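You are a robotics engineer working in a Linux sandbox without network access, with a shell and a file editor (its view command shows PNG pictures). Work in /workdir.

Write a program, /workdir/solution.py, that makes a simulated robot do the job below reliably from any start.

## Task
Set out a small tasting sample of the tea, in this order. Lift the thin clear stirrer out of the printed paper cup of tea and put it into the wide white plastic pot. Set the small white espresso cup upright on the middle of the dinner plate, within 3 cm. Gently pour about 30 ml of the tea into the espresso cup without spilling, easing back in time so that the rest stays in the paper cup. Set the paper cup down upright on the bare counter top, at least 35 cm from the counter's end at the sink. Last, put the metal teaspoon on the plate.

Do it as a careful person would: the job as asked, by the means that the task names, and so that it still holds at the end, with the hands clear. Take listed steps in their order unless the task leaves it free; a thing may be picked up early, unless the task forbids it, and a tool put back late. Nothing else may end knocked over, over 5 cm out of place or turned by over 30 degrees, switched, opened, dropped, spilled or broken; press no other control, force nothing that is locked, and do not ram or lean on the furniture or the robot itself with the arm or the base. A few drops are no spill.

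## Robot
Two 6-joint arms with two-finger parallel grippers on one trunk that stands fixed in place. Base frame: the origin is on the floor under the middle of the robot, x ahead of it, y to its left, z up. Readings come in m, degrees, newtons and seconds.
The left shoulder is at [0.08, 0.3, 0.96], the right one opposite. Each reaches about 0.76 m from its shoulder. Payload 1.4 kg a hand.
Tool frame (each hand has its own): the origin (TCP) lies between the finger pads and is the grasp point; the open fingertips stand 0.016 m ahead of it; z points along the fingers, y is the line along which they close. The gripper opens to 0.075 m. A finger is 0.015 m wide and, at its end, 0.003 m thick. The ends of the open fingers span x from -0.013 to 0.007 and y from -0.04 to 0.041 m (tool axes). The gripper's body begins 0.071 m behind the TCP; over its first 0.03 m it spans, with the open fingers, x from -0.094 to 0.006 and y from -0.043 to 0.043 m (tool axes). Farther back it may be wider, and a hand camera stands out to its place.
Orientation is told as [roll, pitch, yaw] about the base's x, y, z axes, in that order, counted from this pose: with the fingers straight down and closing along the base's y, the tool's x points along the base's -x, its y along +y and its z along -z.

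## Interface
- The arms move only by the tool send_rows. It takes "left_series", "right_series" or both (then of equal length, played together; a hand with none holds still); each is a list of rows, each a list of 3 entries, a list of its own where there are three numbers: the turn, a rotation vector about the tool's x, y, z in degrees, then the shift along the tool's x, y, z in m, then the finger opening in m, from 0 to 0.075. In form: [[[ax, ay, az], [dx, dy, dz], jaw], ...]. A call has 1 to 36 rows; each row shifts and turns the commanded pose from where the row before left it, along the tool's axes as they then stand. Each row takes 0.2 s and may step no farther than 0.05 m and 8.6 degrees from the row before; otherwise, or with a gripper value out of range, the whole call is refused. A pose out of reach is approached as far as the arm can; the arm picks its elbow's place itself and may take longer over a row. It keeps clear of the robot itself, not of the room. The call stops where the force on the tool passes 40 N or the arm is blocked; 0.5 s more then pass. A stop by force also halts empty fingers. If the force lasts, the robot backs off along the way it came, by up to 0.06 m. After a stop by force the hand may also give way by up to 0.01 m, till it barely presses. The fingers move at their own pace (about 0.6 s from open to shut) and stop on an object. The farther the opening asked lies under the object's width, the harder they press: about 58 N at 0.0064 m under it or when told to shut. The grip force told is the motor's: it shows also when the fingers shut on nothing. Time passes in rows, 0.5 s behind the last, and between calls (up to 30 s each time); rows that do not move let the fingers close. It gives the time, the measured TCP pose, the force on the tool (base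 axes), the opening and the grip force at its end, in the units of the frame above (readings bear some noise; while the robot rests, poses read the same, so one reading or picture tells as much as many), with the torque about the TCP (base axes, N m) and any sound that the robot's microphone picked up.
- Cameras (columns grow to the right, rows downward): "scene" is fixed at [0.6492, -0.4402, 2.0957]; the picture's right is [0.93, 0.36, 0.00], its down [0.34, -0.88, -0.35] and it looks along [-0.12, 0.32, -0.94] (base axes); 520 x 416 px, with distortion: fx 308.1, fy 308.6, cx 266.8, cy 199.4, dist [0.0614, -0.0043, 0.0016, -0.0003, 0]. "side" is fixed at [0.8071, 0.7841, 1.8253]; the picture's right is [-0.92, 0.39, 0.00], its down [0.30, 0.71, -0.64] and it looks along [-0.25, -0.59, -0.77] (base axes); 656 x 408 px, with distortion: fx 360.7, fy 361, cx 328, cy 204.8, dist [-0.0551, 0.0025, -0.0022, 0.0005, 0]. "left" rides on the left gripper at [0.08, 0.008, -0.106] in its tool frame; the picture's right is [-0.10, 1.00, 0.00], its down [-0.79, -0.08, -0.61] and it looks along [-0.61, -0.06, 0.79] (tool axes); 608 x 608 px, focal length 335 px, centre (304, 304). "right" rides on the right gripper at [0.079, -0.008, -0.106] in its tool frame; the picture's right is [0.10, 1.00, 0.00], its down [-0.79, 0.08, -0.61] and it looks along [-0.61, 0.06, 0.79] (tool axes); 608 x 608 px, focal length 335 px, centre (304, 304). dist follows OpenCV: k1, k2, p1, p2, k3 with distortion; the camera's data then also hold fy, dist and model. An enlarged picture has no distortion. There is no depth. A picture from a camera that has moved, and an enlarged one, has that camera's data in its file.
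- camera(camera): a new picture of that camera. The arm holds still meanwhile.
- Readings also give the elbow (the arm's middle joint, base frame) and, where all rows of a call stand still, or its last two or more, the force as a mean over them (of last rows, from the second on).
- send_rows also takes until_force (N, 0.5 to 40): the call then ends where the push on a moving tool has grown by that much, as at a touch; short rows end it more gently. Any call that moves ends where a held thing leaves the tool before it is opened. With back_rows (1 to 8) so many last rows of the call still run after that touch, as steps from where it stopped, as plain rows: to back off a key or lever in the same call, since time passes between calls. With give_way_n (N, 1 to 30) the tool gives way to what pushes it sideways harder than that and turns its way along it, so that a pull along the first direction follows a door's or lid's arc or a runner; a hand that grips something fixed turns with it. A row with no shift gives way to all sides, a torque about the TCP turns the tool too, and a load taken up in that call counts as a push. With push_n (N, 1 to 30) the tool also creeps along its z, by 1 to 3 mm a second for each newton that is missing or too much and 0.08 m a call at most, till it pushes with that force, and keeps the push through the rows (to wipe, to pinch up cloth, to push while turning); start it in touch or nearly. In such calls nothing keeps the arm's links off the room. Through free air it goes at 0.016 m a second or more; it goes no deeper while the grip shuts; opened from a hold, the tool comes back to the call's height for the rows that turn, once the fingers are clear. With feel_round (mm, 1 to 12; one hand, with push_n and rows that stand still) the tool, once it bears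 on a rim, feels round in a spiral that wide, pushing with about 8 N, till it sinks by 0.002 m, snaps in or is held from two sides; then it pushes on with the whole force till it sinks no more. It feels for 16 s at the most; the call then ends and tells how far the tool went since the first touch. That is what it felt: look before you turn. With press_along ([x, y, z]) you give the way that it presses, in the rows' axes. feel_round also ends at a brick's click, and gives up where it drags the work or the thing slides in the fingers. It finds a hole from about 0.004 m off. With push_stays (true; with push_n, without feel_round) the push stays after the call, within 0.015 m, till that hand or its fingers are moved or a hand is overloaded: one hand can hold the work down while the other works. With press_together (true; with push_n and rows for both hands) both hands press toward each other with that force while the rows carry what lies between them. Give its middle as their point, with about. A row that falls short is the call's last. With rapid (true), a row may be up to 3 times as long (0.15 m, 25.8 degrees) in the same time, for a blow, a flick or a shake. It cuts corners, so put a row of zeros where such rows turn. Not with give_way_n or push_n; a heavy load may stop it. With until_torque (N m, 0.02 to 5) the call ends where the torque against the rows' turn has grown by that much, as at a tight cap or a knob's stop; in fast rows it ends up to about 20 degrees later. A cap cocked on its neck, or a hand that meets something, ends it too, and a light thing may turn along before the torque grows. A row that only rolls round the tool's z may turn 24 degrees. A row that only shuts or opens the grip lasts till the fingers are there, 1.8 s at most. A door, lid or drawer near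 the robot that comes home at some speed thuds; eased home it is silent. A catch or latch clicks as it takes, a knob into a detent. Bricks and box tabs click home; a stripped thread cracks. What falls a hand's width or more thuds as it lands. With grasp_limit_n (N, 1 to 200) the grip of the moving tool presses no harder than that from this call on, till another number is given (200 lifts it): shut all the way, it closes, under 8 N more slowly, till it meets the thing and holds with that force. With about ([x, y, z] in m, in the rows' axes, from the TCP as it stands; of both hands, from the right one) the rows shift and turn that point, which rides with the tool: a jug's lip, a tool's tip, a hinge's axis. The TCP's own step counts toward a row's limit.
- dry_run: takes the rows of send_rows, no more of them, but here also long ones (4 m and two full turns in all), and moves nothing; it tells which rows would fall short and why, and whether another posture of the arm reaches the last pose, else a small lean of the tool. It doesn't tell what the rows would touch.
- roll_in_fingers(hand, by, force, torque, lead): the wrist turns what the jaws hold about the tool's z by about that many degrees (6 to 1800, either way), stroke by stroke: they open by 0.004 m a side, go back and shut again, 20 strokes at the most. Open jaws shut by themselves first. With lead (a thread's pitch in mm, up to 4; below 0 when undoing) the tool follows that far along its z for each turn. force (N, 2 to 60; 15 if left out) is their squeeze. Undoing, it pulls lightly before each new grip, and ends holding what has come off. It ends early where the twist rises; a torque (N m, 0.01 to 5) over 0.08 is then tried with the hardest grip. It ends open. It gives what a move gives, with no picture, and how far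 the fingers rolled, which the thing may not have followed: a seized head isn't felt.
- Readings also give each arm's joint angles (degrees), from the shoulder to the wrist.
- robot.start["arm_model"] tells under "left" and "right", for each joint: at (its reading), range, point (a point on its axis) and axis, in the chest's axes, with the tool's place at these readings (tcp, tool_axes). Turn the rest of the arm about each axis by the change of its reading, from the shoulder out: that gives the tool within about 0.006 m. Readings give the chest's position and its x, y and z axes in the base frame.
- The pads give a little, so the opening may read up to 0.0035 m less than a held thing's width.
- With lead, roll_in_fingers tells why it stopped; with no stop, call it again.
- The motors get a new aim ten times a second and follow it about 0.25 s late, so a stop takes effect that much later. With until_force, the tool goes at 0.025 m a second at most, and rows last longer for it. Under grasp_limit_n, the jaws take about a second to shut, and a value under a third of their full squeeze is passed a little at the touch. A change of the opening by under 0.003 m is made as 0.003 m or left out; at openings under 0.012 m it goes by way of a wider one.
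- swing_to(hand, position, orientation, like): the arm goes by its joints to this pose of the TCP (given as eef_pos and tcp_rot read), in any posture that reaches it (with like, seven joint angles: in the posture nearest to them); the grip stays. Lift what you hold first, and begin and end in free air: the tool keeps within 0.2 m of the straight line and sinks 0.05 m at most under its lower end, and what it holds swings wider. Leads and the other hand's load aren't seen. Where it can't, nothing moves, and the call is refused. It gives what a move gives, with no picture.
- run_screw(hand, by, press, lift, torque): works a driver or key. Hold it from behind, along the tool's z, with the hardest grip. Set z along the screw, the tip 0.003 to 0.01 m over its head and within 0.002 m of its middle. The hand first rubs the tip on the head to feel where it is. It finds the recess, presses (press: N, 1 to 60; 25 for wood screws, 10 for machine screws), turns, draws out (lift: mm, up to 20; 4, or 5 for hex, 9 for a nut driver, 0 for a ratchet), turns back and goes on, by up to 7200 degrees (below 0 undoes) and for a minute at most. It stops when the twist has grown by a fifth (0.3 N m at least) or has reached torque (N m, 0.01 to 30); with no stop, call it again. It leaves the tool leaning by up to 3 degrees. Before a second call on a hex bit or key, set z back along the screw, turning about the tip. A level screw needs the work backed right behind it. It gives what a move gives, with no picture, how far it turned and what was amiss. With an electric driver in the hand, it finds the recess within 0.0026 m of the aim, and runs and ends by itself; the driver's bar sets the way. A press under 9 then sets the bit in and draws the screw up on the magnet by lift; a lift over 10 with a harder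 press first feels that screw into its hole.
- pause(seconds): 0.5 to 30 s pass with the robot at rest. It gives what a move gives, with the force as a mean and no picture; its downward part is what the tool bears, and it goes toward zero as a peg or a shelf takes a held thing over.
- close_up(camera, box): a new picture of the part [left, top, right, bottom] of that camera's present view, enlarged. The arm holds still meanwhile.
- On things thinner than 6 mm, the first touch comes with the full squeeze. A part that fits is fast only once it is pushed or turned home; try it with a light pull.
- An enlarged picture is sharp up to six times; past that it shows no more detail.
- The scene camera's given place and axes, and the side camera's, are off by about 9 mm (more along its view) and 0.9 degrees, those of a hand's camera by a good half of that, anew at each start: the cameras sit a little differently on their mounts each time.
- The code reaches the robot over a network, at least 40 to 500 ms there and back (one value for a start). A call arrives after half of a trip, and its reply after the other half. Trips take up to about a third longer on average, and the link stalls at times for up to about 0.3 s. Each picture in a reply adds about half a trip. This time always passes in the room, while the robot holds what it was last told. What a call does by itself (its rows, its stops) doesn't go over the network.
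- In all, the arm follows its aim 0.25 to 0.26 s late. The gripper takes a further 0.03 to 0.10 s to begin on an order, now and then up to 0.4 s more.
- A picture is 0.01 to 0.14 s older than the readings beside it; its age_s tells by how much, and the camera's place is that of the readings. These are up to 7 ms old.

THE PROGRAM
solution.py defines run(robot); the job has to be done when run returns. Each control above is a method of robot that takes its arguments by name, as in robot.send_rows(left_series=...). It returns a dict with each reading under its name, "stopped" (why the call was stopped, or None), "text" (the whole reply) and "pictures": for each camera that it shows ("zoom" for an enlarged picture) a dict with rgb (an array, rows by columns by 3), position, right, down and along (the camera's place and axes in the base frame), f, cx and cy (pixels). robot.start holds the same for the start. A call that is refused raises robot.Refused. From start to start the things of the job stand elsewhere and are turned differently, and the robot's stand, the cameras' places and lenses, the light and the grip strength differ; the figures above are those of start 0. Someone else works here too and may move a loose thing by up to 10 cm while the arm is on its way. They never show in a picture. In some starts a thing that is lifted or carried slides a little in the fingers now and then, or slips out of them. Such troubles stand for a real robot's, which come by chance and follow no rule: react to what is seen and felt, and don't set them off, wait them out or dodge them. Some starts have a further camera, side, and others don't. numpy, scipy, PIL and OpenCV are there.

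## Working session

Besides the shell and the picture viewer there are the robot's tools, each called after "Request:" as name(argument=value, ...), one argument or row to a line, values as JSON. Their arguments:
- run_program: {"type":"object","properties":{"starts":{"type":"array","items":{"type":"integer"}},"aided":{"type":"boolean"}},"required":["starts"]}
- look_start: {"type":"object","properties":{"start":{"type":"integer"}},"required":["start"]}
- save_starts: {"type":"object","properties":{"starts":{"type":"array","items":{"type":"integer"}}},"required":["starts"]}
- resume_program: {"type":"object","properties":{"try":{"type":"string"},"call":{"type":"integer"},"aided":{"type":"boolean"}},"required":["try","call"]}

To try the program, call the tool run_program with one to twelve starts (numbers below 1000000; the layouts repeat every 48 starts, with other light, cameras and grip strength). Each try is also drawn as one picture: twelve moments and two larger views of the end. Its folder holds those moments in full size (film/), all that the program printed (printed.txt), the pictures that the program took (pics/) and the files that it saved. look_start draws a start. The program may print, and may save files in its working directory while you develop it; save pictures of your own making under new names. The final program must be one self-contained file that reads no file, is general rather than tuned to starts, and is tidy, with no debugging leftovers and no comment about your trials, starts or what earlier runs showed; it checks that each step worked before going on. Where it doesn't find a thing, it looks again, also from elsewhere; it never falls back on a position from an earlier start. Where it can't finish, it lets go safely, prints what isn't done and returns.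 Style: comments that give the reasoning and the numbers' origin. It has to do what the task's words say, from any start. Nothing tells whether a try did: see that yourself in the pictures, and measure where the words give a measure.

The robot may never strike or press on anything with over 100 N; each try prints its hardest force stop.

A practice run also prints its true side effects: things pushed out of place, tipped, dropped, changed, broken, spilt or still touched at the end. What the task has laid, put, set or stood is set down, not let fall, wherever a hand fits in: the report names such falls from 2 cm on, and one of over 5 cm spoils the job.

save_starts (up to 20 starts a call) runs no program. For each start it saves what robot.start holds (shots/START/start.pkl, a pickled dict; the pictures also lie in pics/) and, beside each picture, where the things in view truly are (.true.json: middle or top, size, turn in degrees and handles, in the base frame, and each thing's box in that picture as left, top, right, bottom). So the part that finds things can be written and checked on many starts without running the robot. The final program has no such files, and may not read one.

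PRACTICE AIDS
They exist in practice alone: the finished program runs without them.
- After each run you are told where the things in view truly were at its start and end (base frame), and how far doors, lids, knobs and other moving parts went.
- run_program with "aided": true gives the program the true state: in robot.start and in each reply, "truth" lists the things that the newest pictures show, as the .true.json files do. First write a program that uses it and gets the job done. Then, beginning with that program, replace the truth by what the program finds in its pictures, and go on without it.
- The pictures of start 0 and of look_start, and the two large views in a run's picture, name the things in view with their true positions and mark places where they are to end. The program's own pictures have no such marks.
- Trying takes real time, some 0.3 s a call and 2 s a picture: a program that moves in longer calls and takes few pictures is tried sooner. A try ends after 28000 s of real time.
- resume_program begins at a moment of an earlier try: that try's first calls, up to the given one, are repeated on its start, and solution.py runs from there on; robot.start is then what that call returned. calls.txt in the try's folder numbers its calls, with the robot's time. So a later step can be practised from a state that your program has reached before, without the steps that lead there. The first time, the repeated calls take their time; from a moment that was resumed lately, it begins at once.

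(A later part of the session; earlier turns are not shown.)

```bash
cd /workdir && cat runs/011_start4/trace.txt | cut -c1-220 | head -150
```

```text
0 t=2.0 r 5 [ 0.3862 -0.2976  0.9652] [0.4, 1.0, 0.4] F [3.7, 1.7, -1.9] w 0.075 0.2 
1 t=5.5 r 13 [ 0.1746 -0.609   1.0751] [-0.1, -23.7, -70.1] F [1.1, 0.3, -3.0] w 0.075 0.0 
2 t=7.5 l 5 [0.3876 0.3012 0.9637] [-0.4, 0.6, 0.0] F [-0.6, 0.1, -3.1] w 0.075 0.1 
3 t=11.2 l 13 [0.1719 0.6113 1.0771] [0.0, -24.3, 69.8] F [0.0, -0.1, -1.6] w 0.075 0.1 
  4 peak dinner plate 0.85 [0.7775 0.1996 0.85  ] 0.0
  6 examine dinner plate 0.99 [0.7763 0.1985 0.85  ] 0.0
  8 examine dinner plate 0.99 [0.7763 0.1985 0.85  ] 0.0
  9 peak plastic pot 0.91 [ 0.7863 -0.211   0.85  ] 0.0
  10 examine plastic pot 0.9 [ 0.7876 -0.2114  0.85  ] 0.0
  11 peak paper cup 0.87 [ 0.7801 -0.2047  0.85  ] 0.0
  11 peak paper cup 0.83 [ 0.6592 -0.0883  0.85  ] 0.0
  12 examine paper cup 0.88 [ 0.6545 -0.0892  0.85  ] -0.0
  13 peak espresso cup 0.93 [ 0.7824 -0.2047  0.85  ] 0.0
  13 peak espresso cup 0.86 [ 0.6548 -0.089   0.85  ] 0.0
  13 peak espresso cup 0.81 [0.4846 0.0646 0.85  ] 0.0
  14 examine espresso cup 0.97 [0.4791 0.0671 0.85  ] 0.0
  20 peak teaspoon 0.65 [ 0.4448 -0.2295  0.85  ] 60.0
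  21 examine teaspoon 0.59 [ 0.4458 -0.2278  0.85  ] 58.0
  22 stirrer in paper cup 38.9 lean -40.0 31.0
  22 stirrer in plastic pot -4.68 lean 110.0 25.0
  map tea None sample 0.0 handle 108.0 front/end 0.420 -0.290 real 87
23 t=36.9 r 17 [ 0.385  -0.1457  1.0978] [0.0, -41.5, 25.3] F [5.0, 1.9, 4.4] w 0.075 0.0 
  24 sight dinner plate 0.85 offset [ 4.3 11.5  3.3] twist [ 2.5 -0.5 -0.4]
  plan stirrer right 1.29 az -10.0 pitch 20.0
25 t=40.8 r 8 [ 0.6002 -0.0795  1.0118] [2.2, -69.3, -9.2] F [-5.6, -4.0, -1.2] w 0.07 0.0 
  26 sight paper cup 0.82 offset [-0.4 10.7  5.1] twist [ 2.1 -1.1 -0.3]
27 t=43.9 r 6 [ 0.6396 -0.0833  0.9854] [3.2, -69.1, -11.1] F [-6.0, -3.0, 0.6] w 0.07 0.1 
  28 sight paper cup 0.88 offset [-1.3 13.4  5.1] twist [ 1.9 -0.8 -0.3]
29 t=46.4 r 3 [ 0.6428 -0.0837  0.985 ] [4.1, -69.4, -11.6] F [-2.9, -1.9, 0.0] w 0.07 0.0 
30 t=48.8 r 7 [ 0.6892 -0.0905  0.9564] [3.5, -69.7, -11.4] F [-7.4, -2.4, -0.4] w 0.07 0.1 
  31 sight paper cup 0.9 offset [-2.5 13.7  6.1] twist [ 2.1 -1.7 -0.1]
32 t=51.3 r 3 [ 0.6924 -0.0912  0.9531] [2.3, -68.5, -9.9] F [-7.8, -2.4, -0.5] w 0.07 0.1 
33 t=57.2 r 1 [ 0.6929 -0.0919  0.9514] [2.4, -68.2, -9.9] F [0.1, 0.9, 1.1] w 0.0044 17.9 
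34 t=60.4 r 11 [ 0.6919 -0.0914  1.0567] [3.1, -68.6, -10.3] F [-11.7, -4.9, -3.9] w 0.0044 18.0 
35 t=63.8 r 11 [ 0.6783 -0.215   1.0269] [87.7, -46.7, -103.9] F [-2.3, 0.7, 2.7] w 0.0044 18.0 
  36 sight plastic pot 0.83 offset [-4.  15.5  5.8] twist [ 2.1 -1.8 -0. ]
37 t=67.1 r 7 [ 0.7856 -0.2681  1.0202] [88.0, -46.6, -104.7] F [3.6, 1.0, 1.3] w 0.0044 17.9 
38 t=68.8 r 3 [ 0.7853 -0.2707  1.009 ] [87.3, -46.8, -103.9] F [-2.6, 0.7, 1.3] w 0.0044 18.2 
39 t=71.5 r 9 [ 0.786  -0.2694  0.9445] [87.2, -46.8, -103.8] F [-3.3, 0.0, 2.0] w 0.0044 18.2 
40 t=73.1 r 3 [ 0.7858 -0.2712  0.9385] [87.8, -46.7, -104.3] F [6.5, 1.2, 0.1] w 0.0044 17.4 
41 t=74.8 r 3 [ 0.7857 -0.2708  0.9358] [87.5, -46.4, -104.1] F [-3.9, -0.1, 1.6] w 0.0044 17.8 
42 t=76.2 r 1 [ 0.7857 -0.2709  0.9358] [87.5, -46.4, -104.1] F [-4.6, -0.3, 2.0] w 0.0254 0.0 
43 t=78.6 r 7 [ 0.7419 -0.2496  0.9547] [85.9, -46.6, -102.7] F [9.2, 0.9, -2.7] w 0.0254 0.1 
44 t=80.7 r 5 [ 0.7496 -0.2519  1.0035] [84.4, -46.9, -101.9] F [-1.3, 0.1, -4.2] w 0.0254 0.0 
45 t=86.2 r 22 [ 0.1735 -0.6085  1.079 ] [2.3, -23.7, -69.9] F [0.0, 3.1, -2.2] w 0.075 0.1 
  46 examine dinner plate 1.0 [0.7763 0.1985 0.85  ] 0.0
  47 examine plastic pot 0.9 [ 0.7876 -0.2115  0.85  ] 0.0
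  48 examine paper cup 0.79 [ 0.6538 -0.0891  0.85  ] -0.0
  49 examine espresso cup 0.97 [0.4791 0.0672 0.85  ] 108.0
  50 examine teaspoon 0.57 [ 0.4448 -0.2293  0.85  ] 58.0
  51 stirrer in paper cup -6.25 lean 85.0 15.0
  51 stirrer in plastic pot 60.29 lean -99.0 53.0
  map tea None sample 0.0 handle 108.0 front/end 0.420 -0.290 real 242
  plan espresso cup left 1.8 az -60.0 pitch 28.0
52 t=96.8 l 17 [0.3826 0.1405 1.1   ] [-0.3, -41.6, -25.9] F [4.9, -2.3, 4.7] w 0.075 0.1 
54 t=99.8 l 5 [0.4115 0.2256 1.099 ] [-0.3, -49.5, -11.8] F [2.7, -1.1, 1.7] w 0.075 0.1 
56 t=103.3 l 7 [0.3282 0.0615 1.1015] [-0.2, -34.3, -41.3] F [-1.4, 0.4, -0.6] w 0.075 0.0 
  57 sight dinner plate 0.98 offset [12.3 17.2 -6.4] twist [-0.6  3.3  3.9]
58 t=107.0 l 7 [0.4347 0.1437 0.9969] [-8.9, -65.2, -50.3] F [-1.0, -1.0, 1.9] w 0.075 0.1 
  59 sight espresso cup 0.86 offset [13.7  5.2 -6.4] twist [0.5 3.9 2.4]
60 t=110.3 l 7 [0.4566 0.1107 0.9384] [-3.8, -66.1, -55.2] F [0.2, 0.8, 2.9] w 0.075 0.0 
  61 sight espresso cup 0.8 offset [15.   9.5 -8.9] twist [0.4 3.4 2.4]
62 t=112.9 l 3 [0.4541 0.1096 0.9332] [-4.2, -65.6, -55.0] F [0.2, 0.7, 1.1] w 0.075 0.1 
63 t=115.3 l 7 [0.474  0.0731 0.8979] [-5.2, -64.8, -54.0] F [-2.8, 2.1, 1.3] w 0.075 0.0 
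  64 sight espresso cup 0.8 offset [ 14.1  13.3 -10.7] twist [0.5 2.6 2.4]
65 t=117.8 l 3 [0.4781 0.0695 0.8987] [-4.4, -65.1, -54.5] F [-3.2, 2.1, 0.7] w 0.075 0.1 
66 t=120.2 l 1 [0.479  0.0691 0.8985] [-4.4, -65.0, -54.3] F [-2.9, 0.8, 0.5] w 0.0595 15.9 
67 t=122.8 l 6 [0.4757 0.0716 0.9246] [-7.3, -62.9, -51.4] F [4.8, -0.3, -2.5] w 0.0595 15.7 
  68 grip espresso cup 0.89 [-0.1 -1.8  0.4] [0.1 1.6 0. ]
69 t=130.9 l 14 [0.7014 0.2154 0.9466] [-4.7, -65.1, -6.0] F [-3.4, 0.4, 0.5] w 0.0595 15.4 
  70 grip espresso cup 0.92 [ 0.1  1.  -0.4] [-0.2 -0.1  0.4]
  70 sight dinner plate 0.8 offset [ 13.7   7.7 -13. ] twist [0.1 2.9 3.3]
71 t=135.4 l 6 [0.7716 0.2    0.9362] [-7.7, -65.1, 2.7] F [-3.4, 2.3, -0.5] w 0.0595 15.4 
  72 grip espresso cup 0.83 [2.7 0.2 1.1] [ 0.  -0.5 -0.1]
  72 sight dinner plate 0.83 offset [ 13.8  10.6 -15.8] twist [0.  3.1 3.4]
73 t=141.6 l 3 [0.7758 0.1993 0.9477] [-8.4, -66.6, 3.4] F [12.4, -1.3, 1.8] w 0.0595 16.2 
74 t=144.2 l 8 [0.7764 0.1991 0.902 ] [-8.5, -66.5, 3.4] F [15.4, -2.7, 0.1] w 0.0594 16.4 
75 t=145.8 l 3 [0.776  0.1998 0.9009] [-8.6, -66.6, 3.6] F [-1.6, 0.0, -1.8] w 0.0594 15.4 
76 t=147.2 l 1 [0.7754 0.2    0.8985] [-8.5, -66.3, 3.5] F [2.2, -0.6, -0.6] w 0.075 0.1 
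77 t=149.6 l 7 [0.7297 0.206  0.9222] [-7.8, -65.0, 2.8] F [7.4, -1.5, -0.2] w 0.075 0.0 
78 t=151.6 l 5 [0.72   0.2079 0.9917] [-7.5, -64.3, 2.6] F [-3.9, 2.0, -2.5] w 0.075 0.0 
79 t=157.0 l 22 [0.1729 0.6124 1.0761] [-1.5, -27.6, 73.9] F [0.4, -2.0, -3.3] w 0.075 0.0 
  80 examine dinner plate 0.99 [0.7763 0.1985 0.85  ] 0.0
  81 examine plastic pot 0.9 [ 0.7875 -0.2115  0.85  ] 0.0
  82 examine paper cup 0.83 [ 0.6539 -0.0892  0.85  ] -0.0
  83 examine espresso cup 0.81 [0.7761 0.199  0.855 ] 162.0
  84 examine teaspoon 0.61 [ 0.4459 -0.2277  0.85  ] 58.0
  85 stirrer in paper cup -6.23 lean 76.0 15.0
  85 stirrer in plastic pot 60.53 lean -99.0 53.0
  map tea None sample 0.0 handle 162.0 front/end 0.420 -0.290 real 437
  85 lookout [ 0.49  0.61 -0.11  1.09 52.61 66.14]
86 t=168.8 r 21 [ 0.6043 -0.1075  1.0928] [50.8, -14.9, -57.0] F [5.6, 0.7, 3.1] w 0.075 0.0 
  87 sight dinner plate 0.99 offset [4.2 9.4 1.4] twist [ 0.8 -2.4 -0.2]
  88 examine paper cup 0.84 [ 0.6546 -0.0887  0.85  ] -0.0
89 t=175.7 r 21 [ 0.1775 -0.6133  1.078 ] [1.3, -22.8, -70.2] F [1.2, -3.9, 2.8] w 0.075 0.1 
  89 level [ 0.0416 70.5048  0.    ]
  89 overhead level 65.68
  plan paper cup left 2.04 az -38.0 pitch 25.0
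90 t=181.8 l 25 [ 0.5643 -0.0177  0.9783] [-10.7, -67.3, -25.9] F [-5.5, 4.0, -0.6] w 0.075 0.0 
  91 sight paper cup 0.82 offset [ 14.7  13.5 -13.2] twist [-0.4  3.9  3.5]
92 t=185.2 l 7 [ 0.5966 -0.0426  0.9207] [-10.3, -68.3, -26.5] F [-4.7, 2.8, 1.3] w 0.075 0.0 
  93 sight paper cup 0.91 offset [ 13.5  14.3 -14.5] twist [-0.4  3.6  3.5]
94 t=187.7 l 3 [ 0.5964 -0.046   0.9169] [-9.7, -68.4, -27.4] F [-5.6, 4.1, 0.6] w 0.075 0.0 
95 t=190.3 l 8 [ 0.6487 -0.0838  0.9155] [-9.8, -69.0, -27.4] F [-10.0, 6.7, -0.3] w 0.075 0.2 
  96 sight paper cup 0.82 offset [ 13.8  14.5 -16.2] twist [-0.2  3.3  3. ]
97 t=192.9 l 3 [ 0.6492 -0.086   0.9072] [-8.4, -68.2, -28.7] F [-8.2, 6.9, -0.8] w 0.075 0.0 
98 t=195.5 l 1 [ 0.6501 -0.0868  0.9081] [-8.2, -68.3, -28.9] F [1.4, -0.8, -0.4] w 0.0592 13.5 
99 t=197.7 l 6 [ 0.6487 -0.0831  0.9305] [-8.0, -66.1, -29.0] F [9.6, -5.8, -1.5] w 0.0582 14.3 
  100 grip paper cup 0.61 [-0.5 -0.3  1.3] [ 0.2  0.  -0.6]
  100 pour [70.5  57.48 65.6  75.   75.    1.46]
101 t=205.4 l 13 [0.7429 0.1126 0.9459] [-5.1, -67.3, 5.0] F [3.9, -1.6, 2.0] w 0.0582 13.8 
  102 grip paper cup 0.66 [-0.2  0.1 -0.9] [-0.5 -0.8  0.8]
  102 sight dinner plate 0.81 offset [  8.1  12.7 -11.6] twist [-0.2  3.1  3.1]
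103 t=214.6 l 21 [0.7557 0.1671 0.9454] [-58.5, -26.4, 50.1] F [-33.6, 2.9, -5.3] w 0.0581 13.2 
  104 grip paper cup 0.63 [ 0.5 -0.  -0.2] [-0.1 -0.3 -0.1]
  104 sight dinner plate 0.64 offset [  1.8  11.4 -17.3] twist [-0.7  3.3  3.2]
105 t=220.4 l 16 [0.7491 0.1648 0.9282] [-57.7, -25.6, 49.5] F [10.7, -0.7, 0.5] w 0.058 14.2 stops so far: 1, the hardest at 40 N stopped in row 2 (left hand): the force on the tool passed its limit at 40 N (the reading
106 t=222.4 l 6 [0.7463 0.1618 0.9346] [-58.1, -25.3, 48.8] F [-4.1, 0.8, -2.7] w 0.058 13.0 left hand out of reach, approached as far as the arm can: row 3 (row 3: the arm is stretched; short by 0.017 m and 2.0 degrees)
While trying to pour the sample: the left arm was stopped: stopped in row 4 (left hand): the force on the tool passed its limit at 40 N (the readings are from after the stop); the commanded pose is now the measured one.
107 t=224.4 l 6 [0.7357 0.1632 0.9274] [-54.4, -22.7, 47.2] F [-9.9, 1.5, -2.4] w 0.058 13.2 left hand out of reach, approached as far as the arm can: row 5 (row 5: the arm is stretched; short by 0.006 m and 0.0 degrees)
108 t=227.9 l 12 [0.552  0.2444 0.942 ] [-56.4, -24.3, 53.8] F [8.4, 0.8, -1.9] w 0.0581 13.0 stops so far: 2, the hardest at 40 N 
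  109 examine dinner plate 0.99 [0.7763 0.1985 0.85  ] 0.0
  110 examine espresso cup 0.76 [0.7816 0.2033 0.855 ] 162.0
  110 lookout [ 1.2   0.67  0.05  1.13 46.74 98.72]
111 t=236.4 r 27 [0.6668 0.0457 1.1347] [72.9, 9.8, -62.6] F [-4.7, -1.5, -1.0] w 0.075 0.1 stops so far: 2, the hardest at 40 N 
  112 sight dinner plate 0.99 offset [9.1 7.  1.5] twist [-0.1 -0.6 -1. ]
  113 examine espresso cup 0.72 [0.7817 0.2038 0.855 ] 174.0
114 t=244.7 r 27 [ 0.179  -0.6142  1.0751] [1.3, -24.4, -71.2] F [2.1, -1.0, -0.3] w 0.075 0.0 stops so far: 2, the hardest at 40 N 
  114 level [0 0 0]
  114 level [0 0 1]
  map tea 70.5 sample 0.0 handle 174.0 front/end 0.420 -0.290 real 871
115 t=248.4 l 13 [0.6511 0.376  0.9629] [-13.2, -69.3, 20.6] F [-3.8, -0.8, 0.6] w 0.0581 14.3 stops so far: 2, the hardest at 40 N 
  116 grip paper cup 0.63 [ 0.5  0.1 -0.8] [-0.3 -0.6  0.5]
117 t=254.0 l 4 [0.6604 0.3804 0.9519] [-10.6, -67.5, 18.0] F [-6.2, -1.4, -1.9] w 0.0581 13.9 stops so far: 2, the hardest at 40 N 
118 t=255.6 l 3 [0.6584 0.3814 0.9491] [-10.6, -66.5, 17.8] F [3.6, 0.3, -0.4] w 0.0581 13.5 stops so far: 2, the hardest at 40 N 
119 t=258.2 l 8 [0.659  0.3797 0.9306] [-13.0, -69.3, 20.4] F [-0.3, 1.3, 1.0] w 0.0581 13.4 stops so far: 2, the hardest at 40 N 
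120 t=259.9 l 3 [0.6601 0.3797 0.9261] [-13.0, -69.2, 20.3] F [-0.6, 0.3, 1.1] w 0.0581 14.0 stops so far: 2, the hardest at 40 N 
121 t=261.4 l 3 [0.6607 0.3809 0.922 ] [-13.4, -69.6, 20.8] F [1.2, 0.0, 3.0] w 0.0581 13.8 stops so far: 2, the hardest at 40 N 
122 t=263.1 l 3 [0.6601 0.3802 0.9183] [-13.3, -69.6, 20.7] F [0.6, 0.5, 1.1] w 0.0581 13.5 stops so far: 2, the hardest at 40 N 
123 t=264.6 l 3 [0.6607 0.3804 0.9152] [-13.3, -69.6, 20.7] F [0.2, 1.2, 0.8] w 0.0581 13.6 stops so far: 2, the hardest at 40 N 
124 t=266.2 l 3 [0.6605 0.3801 0.911 ] [-13.3, -69.6, 20.6] F [0.5, 0.2, 1.3] w 0.0581 13.2 stops so far: 2, the hardest at 40 N 
125 t=267.9 l 3 [0.6614 0.3801 0.9075] [-13.3, -69.6, 20.7] F [1.2, 0.1, 1.0] w 0.0581 13.2 stops so far: 2, the hardest at 40 N 
126 t=269.5 l 3 [0.6622 0.3801 0.9031] [-13.3, -69.6, 20.7] F [-0.3, 0.4, 1.0] w 0.0581 13.2 stops so far: 2, the hardest at 40 N 
127 t=271.1 l 3 [0.6635 0.3804 0.9028] [-13.8, -70.2, 21.1] F [0.2, -0.6, 1.7] w 0.0581 13.7 stops so far: 2, the hardest at 40 N 
128 t=272.5 l 1 [0.6635 0.3803 0.9028] [-14.3, -70.2, 21.8] F [-1.8, 0.7, 1.3] w 0.075 0.0 stops so far: 2, the hardest at 40 N 
129 t=275.1 l 8 [0.605  0.3718 0.9253] [-18.2, -73.1, 26.1] F [4.7, 0.3, -0.6] w 0.075 0.1 stops so far: 2, the hardest at 40 N 
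While trying to pour the sample: the paper cup cannot be tilted as it is held.
130 t=277.1 l 5 [0.5942 0.371  1.0082] [-23.9, -76.0, 32.2] F [-0.9, 1.6, -2.2] w 0.075 0.1 stops so far: 2, the hardest at 40 N 
131 t=281.3 l 16 [0.1646 0.6042 1.0662] [-6.8, -29.3, 76.5] F [-1.0, -4.4, -5.1] w 0.075 0.1 stops so far: 2, the hardest at 40 N 
  132 examine dinner plate 0.99 [0.7763 0.1985 0.85  ] 0.0
```

```bash
cd /workdir && cat src/c_arm.py
```

```text
# ---------------------------------------------------------------------------- the arms
# Link sizes are those of robot.start["arm_model"], reduced to a closed form: a turntable, three
# parallel hinges and a wrist whose last two axes meet.
SHOULDER_OUT, UPPER_ARM, FOREARM, FOREARM_BEND, WRIST_LINK = 0.02, 0.2639, 0.2522, 13.78, 0.074
WRIST = np.array([-0.044, 0.0, -0.1663])   # where the last two axes meet, in the tool's frame
CAMERA, CAMERA_AXES = np.array([0.08, 0.0, -0.106]), np.array([[0, 1, 0], [-0.79, 0, -0.61], [-0.61, 0, 0.79]])
LINK_RADIUS, OPEN = 0.04, 0.075

# The hand as balls (x, y, z, radius) in the tool's frame, from side views of it. A finger's y
# counts from its pad. The hand's camera is a 2 cm cube on a rod and hangs lowest when the fingers point ahead.
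FINGER_BALLS = np.array([
    [0.005, 0.001, 0.014, 0.002], [-0.004, 0.001, 0.014, 0.002], [0.003, 0.003, -0.002, 0.004],
    [-0.014, 0.003, 0.0, 0.004], [0.0, 0.006, -0.02, 0.007], [-0.026, 0.006, -0.02, 0.007],
    [-0.004, 0.012, -0.048, 0.012], [-0.035, 0.012, -0.046, 0.012], [-0.06, 0.012, -0.056, 0.011],
    [-0.082, 0.012, -0.061, 0.01]])
BODY_BALLS = np.array(
    [[x, y, -0.083, 0.016] for x in (-0.008, -0.044, -0.08) for y in (-0.032, 0, 0.032)]
    + [[-0.044, 0, -0.125, 0.033], [-0.044, 0, -0.166, 0.042], [0.092, 0, -0.122, 0.016]]
    + [[x, 0, -0.126, 0.008] for x in (0.0, 0.025, 0.05, 0.07)])

# A finger's silhouette in the hand's camera: outer edge, tip, inner edge.
FINGER_EDGE = np.array([[0.007, 0.0197, -0.04], [0.007, 0.0076, -0.011], [0.007, 0.0027, 0.016],
                        [0.007, 0.0001, 0.016], [-0.006, 0.0001, 0.0157], [-0.031, 0.0009, -0.015],
                        [-0.0433, 0.0017, -0.03]])
FINGER_BASE = np.array([[x, y, -0.062] for x in (0.008, -0.06) for y in (0.0, 0.027)])
PALM = np.array([[x, y, z] for x in (0.008, -0.09) for y in (-0.066, 0.066) for z in (-0.063, -0.09)])


def both_fingers(points, opening):
    out = points + np.eye(points.shape[1])[1] * opening / 2
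    return out, out * (1 - 2 * np.eye(points.shape[1])[1])


def straight(start, end, count=12):
    """Poses along a straight line and an even turn, both ends included."""
    share = np.linspace(0, 1, count)[:, None]
    spin = rotvec_of(start[:3, :3].T @ end[:3, :3])
    return rigid(start[:3, :3] @ turn(share * spin), start[:3, 3] + share * (end[:3, 3] - start[:3, 3]))


def backed(poses, back, up):
    """Tool poses drawn back level, against the way that the fingers point, and raised."""
    ahead = (poses[..., :3, 2] - 0.2 * poses[..., :3, 0]) * [1, 1, 0]   # x tells when the fingers point down
    return shifted(poses, up * UP - back * unit(ahead))


class Arm:
    """One arm. Its poses are told in the frame of the map; `offset` and `twist` say how the
    tool truly lies against its readings, and each look through the hand's camera renews them."""

    def __init__(self, cell, side):
        self.cell, self.side = cell, side
        self.sign = 1 if side == "right" else -1
        model, chest = cell.robot.start["arm_model"][side], cell.robot.start["chest position"]
        self.root = np.array([*model["point"][0][:2], model["point"][1][2]]) + chest
        self.limits = np.delete(model["range"], 2, axis=0)   # the third entry is no joint
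        self.offset, self.twist = np.zeros(3), np.eye(3)
        self.usual = None          # offset and twist at the first look
        self.mount = None          # correction of the camera's place on the hand, once measured
        self.command = self.reading()
        self.jaw = OPEN
        self.exit = None           # how far back and up it has to go to be clear of a thing
        self.load = None           # the thing held,
        self.grip = None           # and its pose in the tool's frame

    # -- where it is

    def told(self, what):
        return self.cell.readings[f"{self.side}_{what}"]

    def reading(self):
        angles = Rotation.from_euler("xyz", self.told("tcp_rot"), degrees=True)
        return rigid(angles.as_matrix() @ FINGERS_DOWN, self.told("eef_pos"))

    def from_readings(self, poses):
        return rigid(poses[..., :3, :3] @ self.twist, poses[..., :3, 3] + self.offset)

    def to_readings(self, poses):
        return rigid(poses[..., :3, :3] @ self.twist.T, poses[..., :3, 3] - self.offset)

    @property
    def pose(self):
        return self.from_readings(self.reading())

    def azimuth_of(self, place):
        return bearing(place - self.root)

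    # -- kinematics

    def solve(self, poses):
        """Joint angles, and the slack: the least of degrees to a joint's end and millimetres to full stretch."""
        poses = self.to_readings(poses)
        wrist = poses[..., :3, 3] + poses[..., :3, :3] @ WRIST - self.root
        swing = bearing(wrist)
        axes = about(2, -swing) @ poses[..., :3, :3]
        sideways = np.degrees(np.arcsin(np.clip(axes[..., 1, 2], -1, 1)))
        dip = np.degrees(np.arctan2(-axes[..., 0, 2], -axes[..., 2, 2]))
        rest = np.swapaxes(about(1, dip) @ about(0, sideways) @ FINGERS_DOWN, -1, -2) @ axes
        out = np.hypot(wrist[..., 0], wrist[..., 1]) - SHOULDER_OUT + WRIST_LINK * np.sin(np.radians(dip))
        high = wrist[..., 2] + WRIST_LINK * np.cos(np.radians(dip))
        span = np.hypot(out, high)
        bend = np.arccos(np.clip((span ** 2 - UPPER_ARM ** 2 - FOREARM ** 2) / (2 * UPPER_ARM * FOREARM), -1, 1))
        shoulder = np.degrees(np.arctan2(out, high)
                              - np.arctan2(FOREARM * np.sin(bend), UPPER_ARM + FOREARM * np.cos(bend)))
        elbow = np.degrees(bend) + FOREARM_BEND
        joints = np.stack([self.sign * swing, shoulder, elbow, dip + 180 - shoulder - elbow,
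                           90 - self.sign * sideways, self.sign * bearing(rest[..., :, 0])], -1)
        slack = np.minimum(joints - self.limits[:, 0], self.limits[:, 1] - joints).min(-1)
        # Near the turntable's axis, and with the wrist bent far aside, small moves need fast joints.
        return joints, np.minimum.reduce([slack, 1000 * (UPPER_ARM + FOREARM - span), 72 - np.abs(sideways),
                                          1000 * (np.hypot(wrist[..., 0], wrist[..., 1]) - 0.13)])

    def skeleton(self, joints):
        """Shoulder, elbow, end of the forearm and wrist (... x 4 x 3), by the readings."""
        lean = np.radians(np.cumsum(joints[..., 1:4], -1) - [0, FOREARM_BEND, 0])
        lengths = np.array([UPPER_ARM, FOREARM, WRIST_LINK])
        out, high = (np.insert(np.cumsum(lengths * f(lean), -1), 0, 0, axis=-1) for f in (np.sin, np.cos))
        radial = heading(self.sign * joints[..., :1])
        return self.root + (out + SHOULDER_OUT)[..., None] * radial + high[..., None] * UP

    def forward(self, joints):
        axes = (about(2, self.sign * joints[..., 0]) @ about(1, joints[..., 1:4].sum(-1) - 180)
                @ about(0, self.sign * (90 - joints[..., 4])) @ FINGERS_DOWN @ about(2, self.sign * joints[..., 5]))
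        return self.from_readings(rigid(axes, self.skeleton(joints)[..., 3, :] - axes @ WRIST))

    def around(self, start, end, count=16):
        """A path that is straight as seen from the turntable; it keeps an upright load upright."""
        swings = np.linspace(*(self.azimuth_of(p[:3, 3]) for p in (start, end)), count)
        table = rigid(about(2, swings), self.root)
        return table @ straight(np.linalg.inv(table[0]) @ start, np.linalg.inv(table[-1]) @ end, count)

    def by_joints(self, start, end, count=16):
        path = self.forward(np.linspace(self.solve(start)[0], self.solve(end)[0], count))
        return np.concatenate([start[None], path[1:-1], end[None]])

    def facing(self, azimuth, radius, height, pitch):
        """A tool pose that points straight away from the turntable."""
        return rigid(pointing(azimuth, pitch), self.root * [1, 1, 0] + radius * heading(azimuth) + height * UP)

    def balls(self, poses, opening, grips=None, load=None):
        """Balls (... x n x 4) that stand for the hand, its load and the arm's links at these poses."""
        own = np.vstack([*both_fingers(FINGER_BALLS, opening), BODY_BALLS])
        bones = self.skeleton(self.solve(poses)[0]) + self.offset
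        links = [bones[..., k, :] + share * (bones[..., k + 1, :] - bones[..., k, :])
                 for k, count in enumerate((5, 5, 2)) for share in np.arange(count) / count]
        middles, radii = [carry(poses, own[:, :3]), np.stack(links, -2)], [own[:, 3], [LINK_RADIUS] * len(links)]
        if grips is not None:
            hull = (load or self.load).hull
            middles, radii = middles + [carry(poses @ grips, hull)], radii + [[0.001] * len(hull)]
        middles = np.concatenate(middles, -2)
        return np.concatenate([middles, np.concatenate(radii)[:, None] + 0 * middles[..., :1]], -1)

    # -- moving

    def send(self, commands, **options):
        """Plays poses, told as readings, one to a row; returns why it stopped, or None."""
        for first in range(0, len(commands), 36):
            chain = np.concatenate([self.command[None], commands[first:first + 36]])
            steps = np.linalg.inv(chain[:-1]) @ chain[1:]
            rows = [[np.degrees(rotvec_of(s[:3, :3])).tolist(), s[:3, 3].tolist(), self.jaw] for s in steps]
            reply = self.cell.call("send_rows", **{f"{self.side}_series": rows}, **options)
            self.command = chain[-1]
            if reply["stopped"] or "out of reach" in reply["text"]:
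                self.command = self.reading()   # the robot, too, drops the rest of its aim
                return reply["stopped"] or "out of reach"
        return None

    def follow(self, path, speed, spin, keep_lag):
        """Runs along a path that begins at the tool, easing in and out, at up to m/s and degrees/s.

        The soft joints leave the tool some millimetres off its command. A long move ends with the
        command on the path; keep_lag carries the present lag along, which suits short moves.
        """
        path = self.to_readings(path)
        spins = rotvec_of(np.swapaxes(path[:-1, :3, :3], 1, 2) @ path[1:, :3, :3])
        moves = np.diff(path[:, :3, 3], axis=0)
        joint_moves = np.abs(np.diff(self.solve(self.from_readings(path))[0], axis=0)).max(1)
        seconds = np.maximum.reduce([np.linalg.norm(moves, axis=1) / speed, joint_moves / 70,
                                     np.degrees(np.linalg.norm(spins, axis=1)) / spin]) + 1e-6
        clock = np.r_[0, np.cumsum(seconds)]
        count = int(np.ceil(clock[-1] / 0.2)) + 2
        pace = np.minimum(np.minimum(np.arange(1, count + 1), np.arange(count, 0, -1)) / 3, 1)
        pace = np.minimum(pace * max(1, clock[-1] / 0.2 / pace.sum()), 1)
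        share = np.cumsum(pace) / pace.sum()
        at = np.interp(share * clock[-1], clock, np.arange(len(path)))
        k = np.minimum(at.astype(int), len(moves) - 1)
        part = (at - k)[:, None]
        poses = rigid(path[k, :3, :3] @ turn(part * spins[k]), path[k, :3, 3] + part * moves[k])
        left = np.ones((count, 1)) if keep_lag else 1 - share[:, None]
        lag_turn = rotvec_of(path[0, :3, :3].T @ self.command[:3, :3])
        commands = rigid(poses[:, :3, :3] @ turn(left * lag_turn),
                         poses[:, :3, 3] + left * (self.command[:3, 3] - path[0, :3, 3]))
        return self.send(commands)

    def go(self, path, speed, spin, keep_lag=False):
        """A move that has to get through."""
        stopped = self.follow(path, speed, spin, keep_lag)
        if self.load is not None and not self.holding():
            raise Trouble(f"the {self.load.name} has slipped out of the fingers")
        if stopped and stopped != "out of reach":
            raise Trouble(f"the {self.side} arm was stopped: {stopped}")

    def slide(self, goal, speed=0.08, spin=25.0, keep_lag=False):
        self.go(straight(self.pose, goal), speed, spin, keep_lag)

    def touch_down(self, goal):
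        """Comes down on the goal and feels for the surface: there the tool stops following its command."""
        self.slide(goal, 0.04)
        stalls = 0
        for _ in range(8):
            before = self.pose[2, 3]
            self.slide(shifted(self.pose, -0.004 * UP), keep_lag=True)
            stalls = stalls + 1 if before - self.pose[2, 3] < 0.0015 else 0
            # Friction alone can swallow a step or two, so a stall well above the goal has to last.
            if stalls > (0 if self.pose[2, 3] < goal[2, 3] + 0.003 else 2):
                return
        raise Trouble(f"the {self.side} hand finds nothing under it")

    def settle(self, goal, within=0.002, tries=3):
        """Works the command against the joints' friction till the tool is at the goal."""
        for _ in range(tries):
            miss = np.linalg.inv(self.pose) @ goal
            if np.linalg.norm(miss[:3, 3]) < within and np.linalg.norm(rotvec_of(miss[:3, :3])) < 0.025:
                return
            self.slide(goal, keep_lag=True)

    def set_jaw(self, opening, **options):
        self.jaw = float(opening)
        self.send(self.command[None], **options)
        return self.told("gripper_width")

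    def holding(self):
        """Whether the fingers still feel their load."""
        low, high = self.load.widths
        return low < self.told("gripper_width") < high and self.told("gripper_force") > 3

    # -- looking

    def picture(self, box=None):
        """A picture of the hand's camera, or a part of it enlarged, told in the tool's frame."""
        if box is None:
            view = View(self.cell.call("camera", camera=self.side)["pictures"][self.side])
        else:
            view = View(self.cell.call("close_up", camera=self.side, box=box)["pictures"]["zoom"])
        view = view.moved(np.linalg.inv(self.reading()))
        if self.mount is None:
            self.mount = self.measure_mount(view)
        return view.moved(self.mount).without(PALM)

    def past_fingers(self, view):
        """Such a picture told in the map, with the fingers and their load masked."""
        hulls = list(both_fingers(np.vstack([FINGER_EDGE, FINGER_BASE]), self.told("gripper_width")))
        if self.load is not None:
            hulls.append(carry(self.grip, self.load.hull))
        return view.without(*hulls).moved(self.pose)

    def measure_mount(self, view):
        """The camera sits up to 1 cm off its given place; the fingers in its picture tell where."""
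        points, along = polyline(FINGER_EDGE, [20, 12, 4, 8, 14, 10])
        outline = np.vstack(both_fingers(points, self.told("gripper_width"))), np.vstack(both_fingers(along, 0))
        shifts = box_of_shifts(view, 0.014, 0.001, 0.014, 0.002)
        start = np.r_[shifts[edge_match(view, outline, shifts, 1.2).argmax()], 0, 0, 0]
        x, found, _ = fit(view, lambda x: placed(outline, rigid(turn(x[3:]), x[:3])), start,
                          [0.006] * 3 + [0.008] * 3, (4, 3, 2, 2))
        if found.mean() < 0.7:
            raise Trouble(f"the {self.side} camera does not show its fingers")
        return np.linalg.inv(rigid(turn(x[3:]), x[:3]))

    def sight(self, view, thing, others, doubt, twist_doubt=1.2):
        """Finds how the tool truly lies by laying the map's things on a picture of its camera.

        `thing` decides where the hand is, within `doubt` of the present belief; the others help
        with its tilt. Returns whether the thing was there; if not, nothing is changed.
        """
        view, tcp = self.past_fingers(view), self.pose[:3, 3]
        things = [thing] + [t for t in others if t is not thing]
        outlines = [self.in_sight(view, t, things) for t in things]
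        if len(outlines[0][0]) < 25:
            return False
        owner = np.concatenate([np.full(len(o[0]), k) for k, o in enumerate(outlines)])
        points, along = join(outlines)

        def error(x):   # a shift, and a turn about the TCP
            return shifted(rigid(turn(x[3:6]), x[:3]) @ rigid(place=-tcp), tcp)

        def outline_at(x):   # each of the others may stand a little off its place in the map
            own = np.pad(x[6:].reshape(-1, 2), ((1, 0), (0, 1)))
            return placed((points + own[owner], along), error(x))

        # The map's heights are exact, so up and down only the arm's own few millimetres are in doubt.
        spread = [doubt, doubt, 0.005] + [np.radians(twist_doubt)] * 3 + [0.002] * (2 * len(things) - 2)
        shifts = box_of_shifts(view, doubt, doubt / 12, doubt, doubt / 3)
        match = edge_match(view, outlines[0], shifts, 1.5) - 0.03 * (shifts ** 2).sum(1) / doubt ** 2
        x = fit(view, lambda x: placed(outlines[0], error(x)), np.r_[shifts[match.argmax()], 0, 0, 0],
                spread[:6], (8, 6, 4))[0]
        # A round thing leaves the turn about its axis open: try which one suits the others.
        x, field = np.pad(x, (0, len(spread) - 6)), edge_field(view, 2.0)
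        spin = np.r_[np.cross(UP, tcp - thing.place), UP, np.zeros(len(spread) - 6)] * np.radians(twist_doubt)
        x = x + spin * max(np.linspace(-2.5, 2.5, 21),
                           key=lambda k: agreement(view, field, outline_at(x + k * spin)).sum() - 2 * k * k)
        x, found, seen = fit(view, outline_at, x, spread, (6, 4, 3, 2, 2))
        share = found[owner == 0].sum() / max(seen[owner == 0].sum(), 20)
        true = np.linalg.inv(error(x)) @ self.pose
        self.cell.note("sight", self, view, outline_at(x), thing, share, true)  # DEBUG
        if share < thing.sure or np.linalg.norm(true[:3, 3] - tcp) > 2 * doubt:
            return False
        reading = self.reading()
        self.offset, self.twist = true[:3, 3] - reading[:3, 3], reading[:3, :3].T @ true[:3, :3]
        return True

    def misses(self, view, thing, others):
        """Whether a picture plainly shows that the thing is not where the map has it."""
        view = self.past_fingers(view)
        outline = self.in_sight(view, thing, others)
        return len(outline[0]) > 40 and edge_match(view, outline, box_of_shifts(view, 0.004, 0.001), 1.2).max() < 0.2

    @staticmethod
    def in_sight(view, thing, things):
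        """The part of a thing's outline that neither the hand nor a nearer vessel hides."""
        def distance(t):
            return np.linalg.norm(t.place - view.eye)

        nearer = [carry(t.pose, t.hull) for t in things if isinstance(t, Vessel) and t is not thing
                  and (distance(t) < distance(thing) or not isinstance(thing, Vessel))]
        points, along = thing.edges(view.eye)
        shows = sample(view.without(*nearer).clear, view.project(points)) > 0.99
        shows &= (points - view.eye) @ view.axes[2] > 0.02
        return points[shows], along[shows]

    def check_grip(self, view):
        """Measures how the held vessel sits in the fingers; returns whether it was seen there."""
        points, along = self.load.edges(view.eye, self.grip)
        outline = points * [1, 1 - self.load.give * self.told("gripper_force"), 1], along

        def slip(x):
            return rigid(turn(x[3:]), x[:3])

        def fitted(start, spread):
            x, found, seen = fit(view, lambda x: placed(outline, slip(x)), start, spread, (4, 3, 2, 2))
            return found.sum() / max(seen.sum(), 20), x

        share, x = fitted(np.zeros(6), [0.002, 0.002, 0.002, 0.03, 0.03, 0.03])
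        if share < 0.7:
            # Between the pads it mostly slides and swings about their common axis; a knock can also roll it.
            slides = np.stack(combinations(np.arange(-12, 13) * 0.0015, np.arange(-2, 3) * 0.002, np.arange(-5, 6) * 0.003), 1)
            tries = []
            for swing, roll in np.radians(combinations(np.arange(-21, 22, 3), [-6, 0, 6])).T:
                match = edge_match(view, placed(outline, rigid(turn([0, swing, roll]))), slides, 1.5)
                match -= 0.03 * ((slides ** 2).sum(1) / 0.015 ** 2 + (swing / 0.3) ** 2 + (roll / 0.15) ** 2)
                tries.append((match.max(), *slides[match.argmax()], 0, swing, roll))
            slid = fitted(max(tries)[1:], [0.008, 0.003, 0.008, 0.03, 0.15, 0.06])
            if slid[0] > share + 0.08:
                share, x = slid
        self.cell.note("grip", self, view, placed(outline, slip(x)), self.load, share, slip(x))  # DEBUG
        if share > self.load.sure:
            self.grip = slip(x) @ self.grip
        return share > self.load.sure
```

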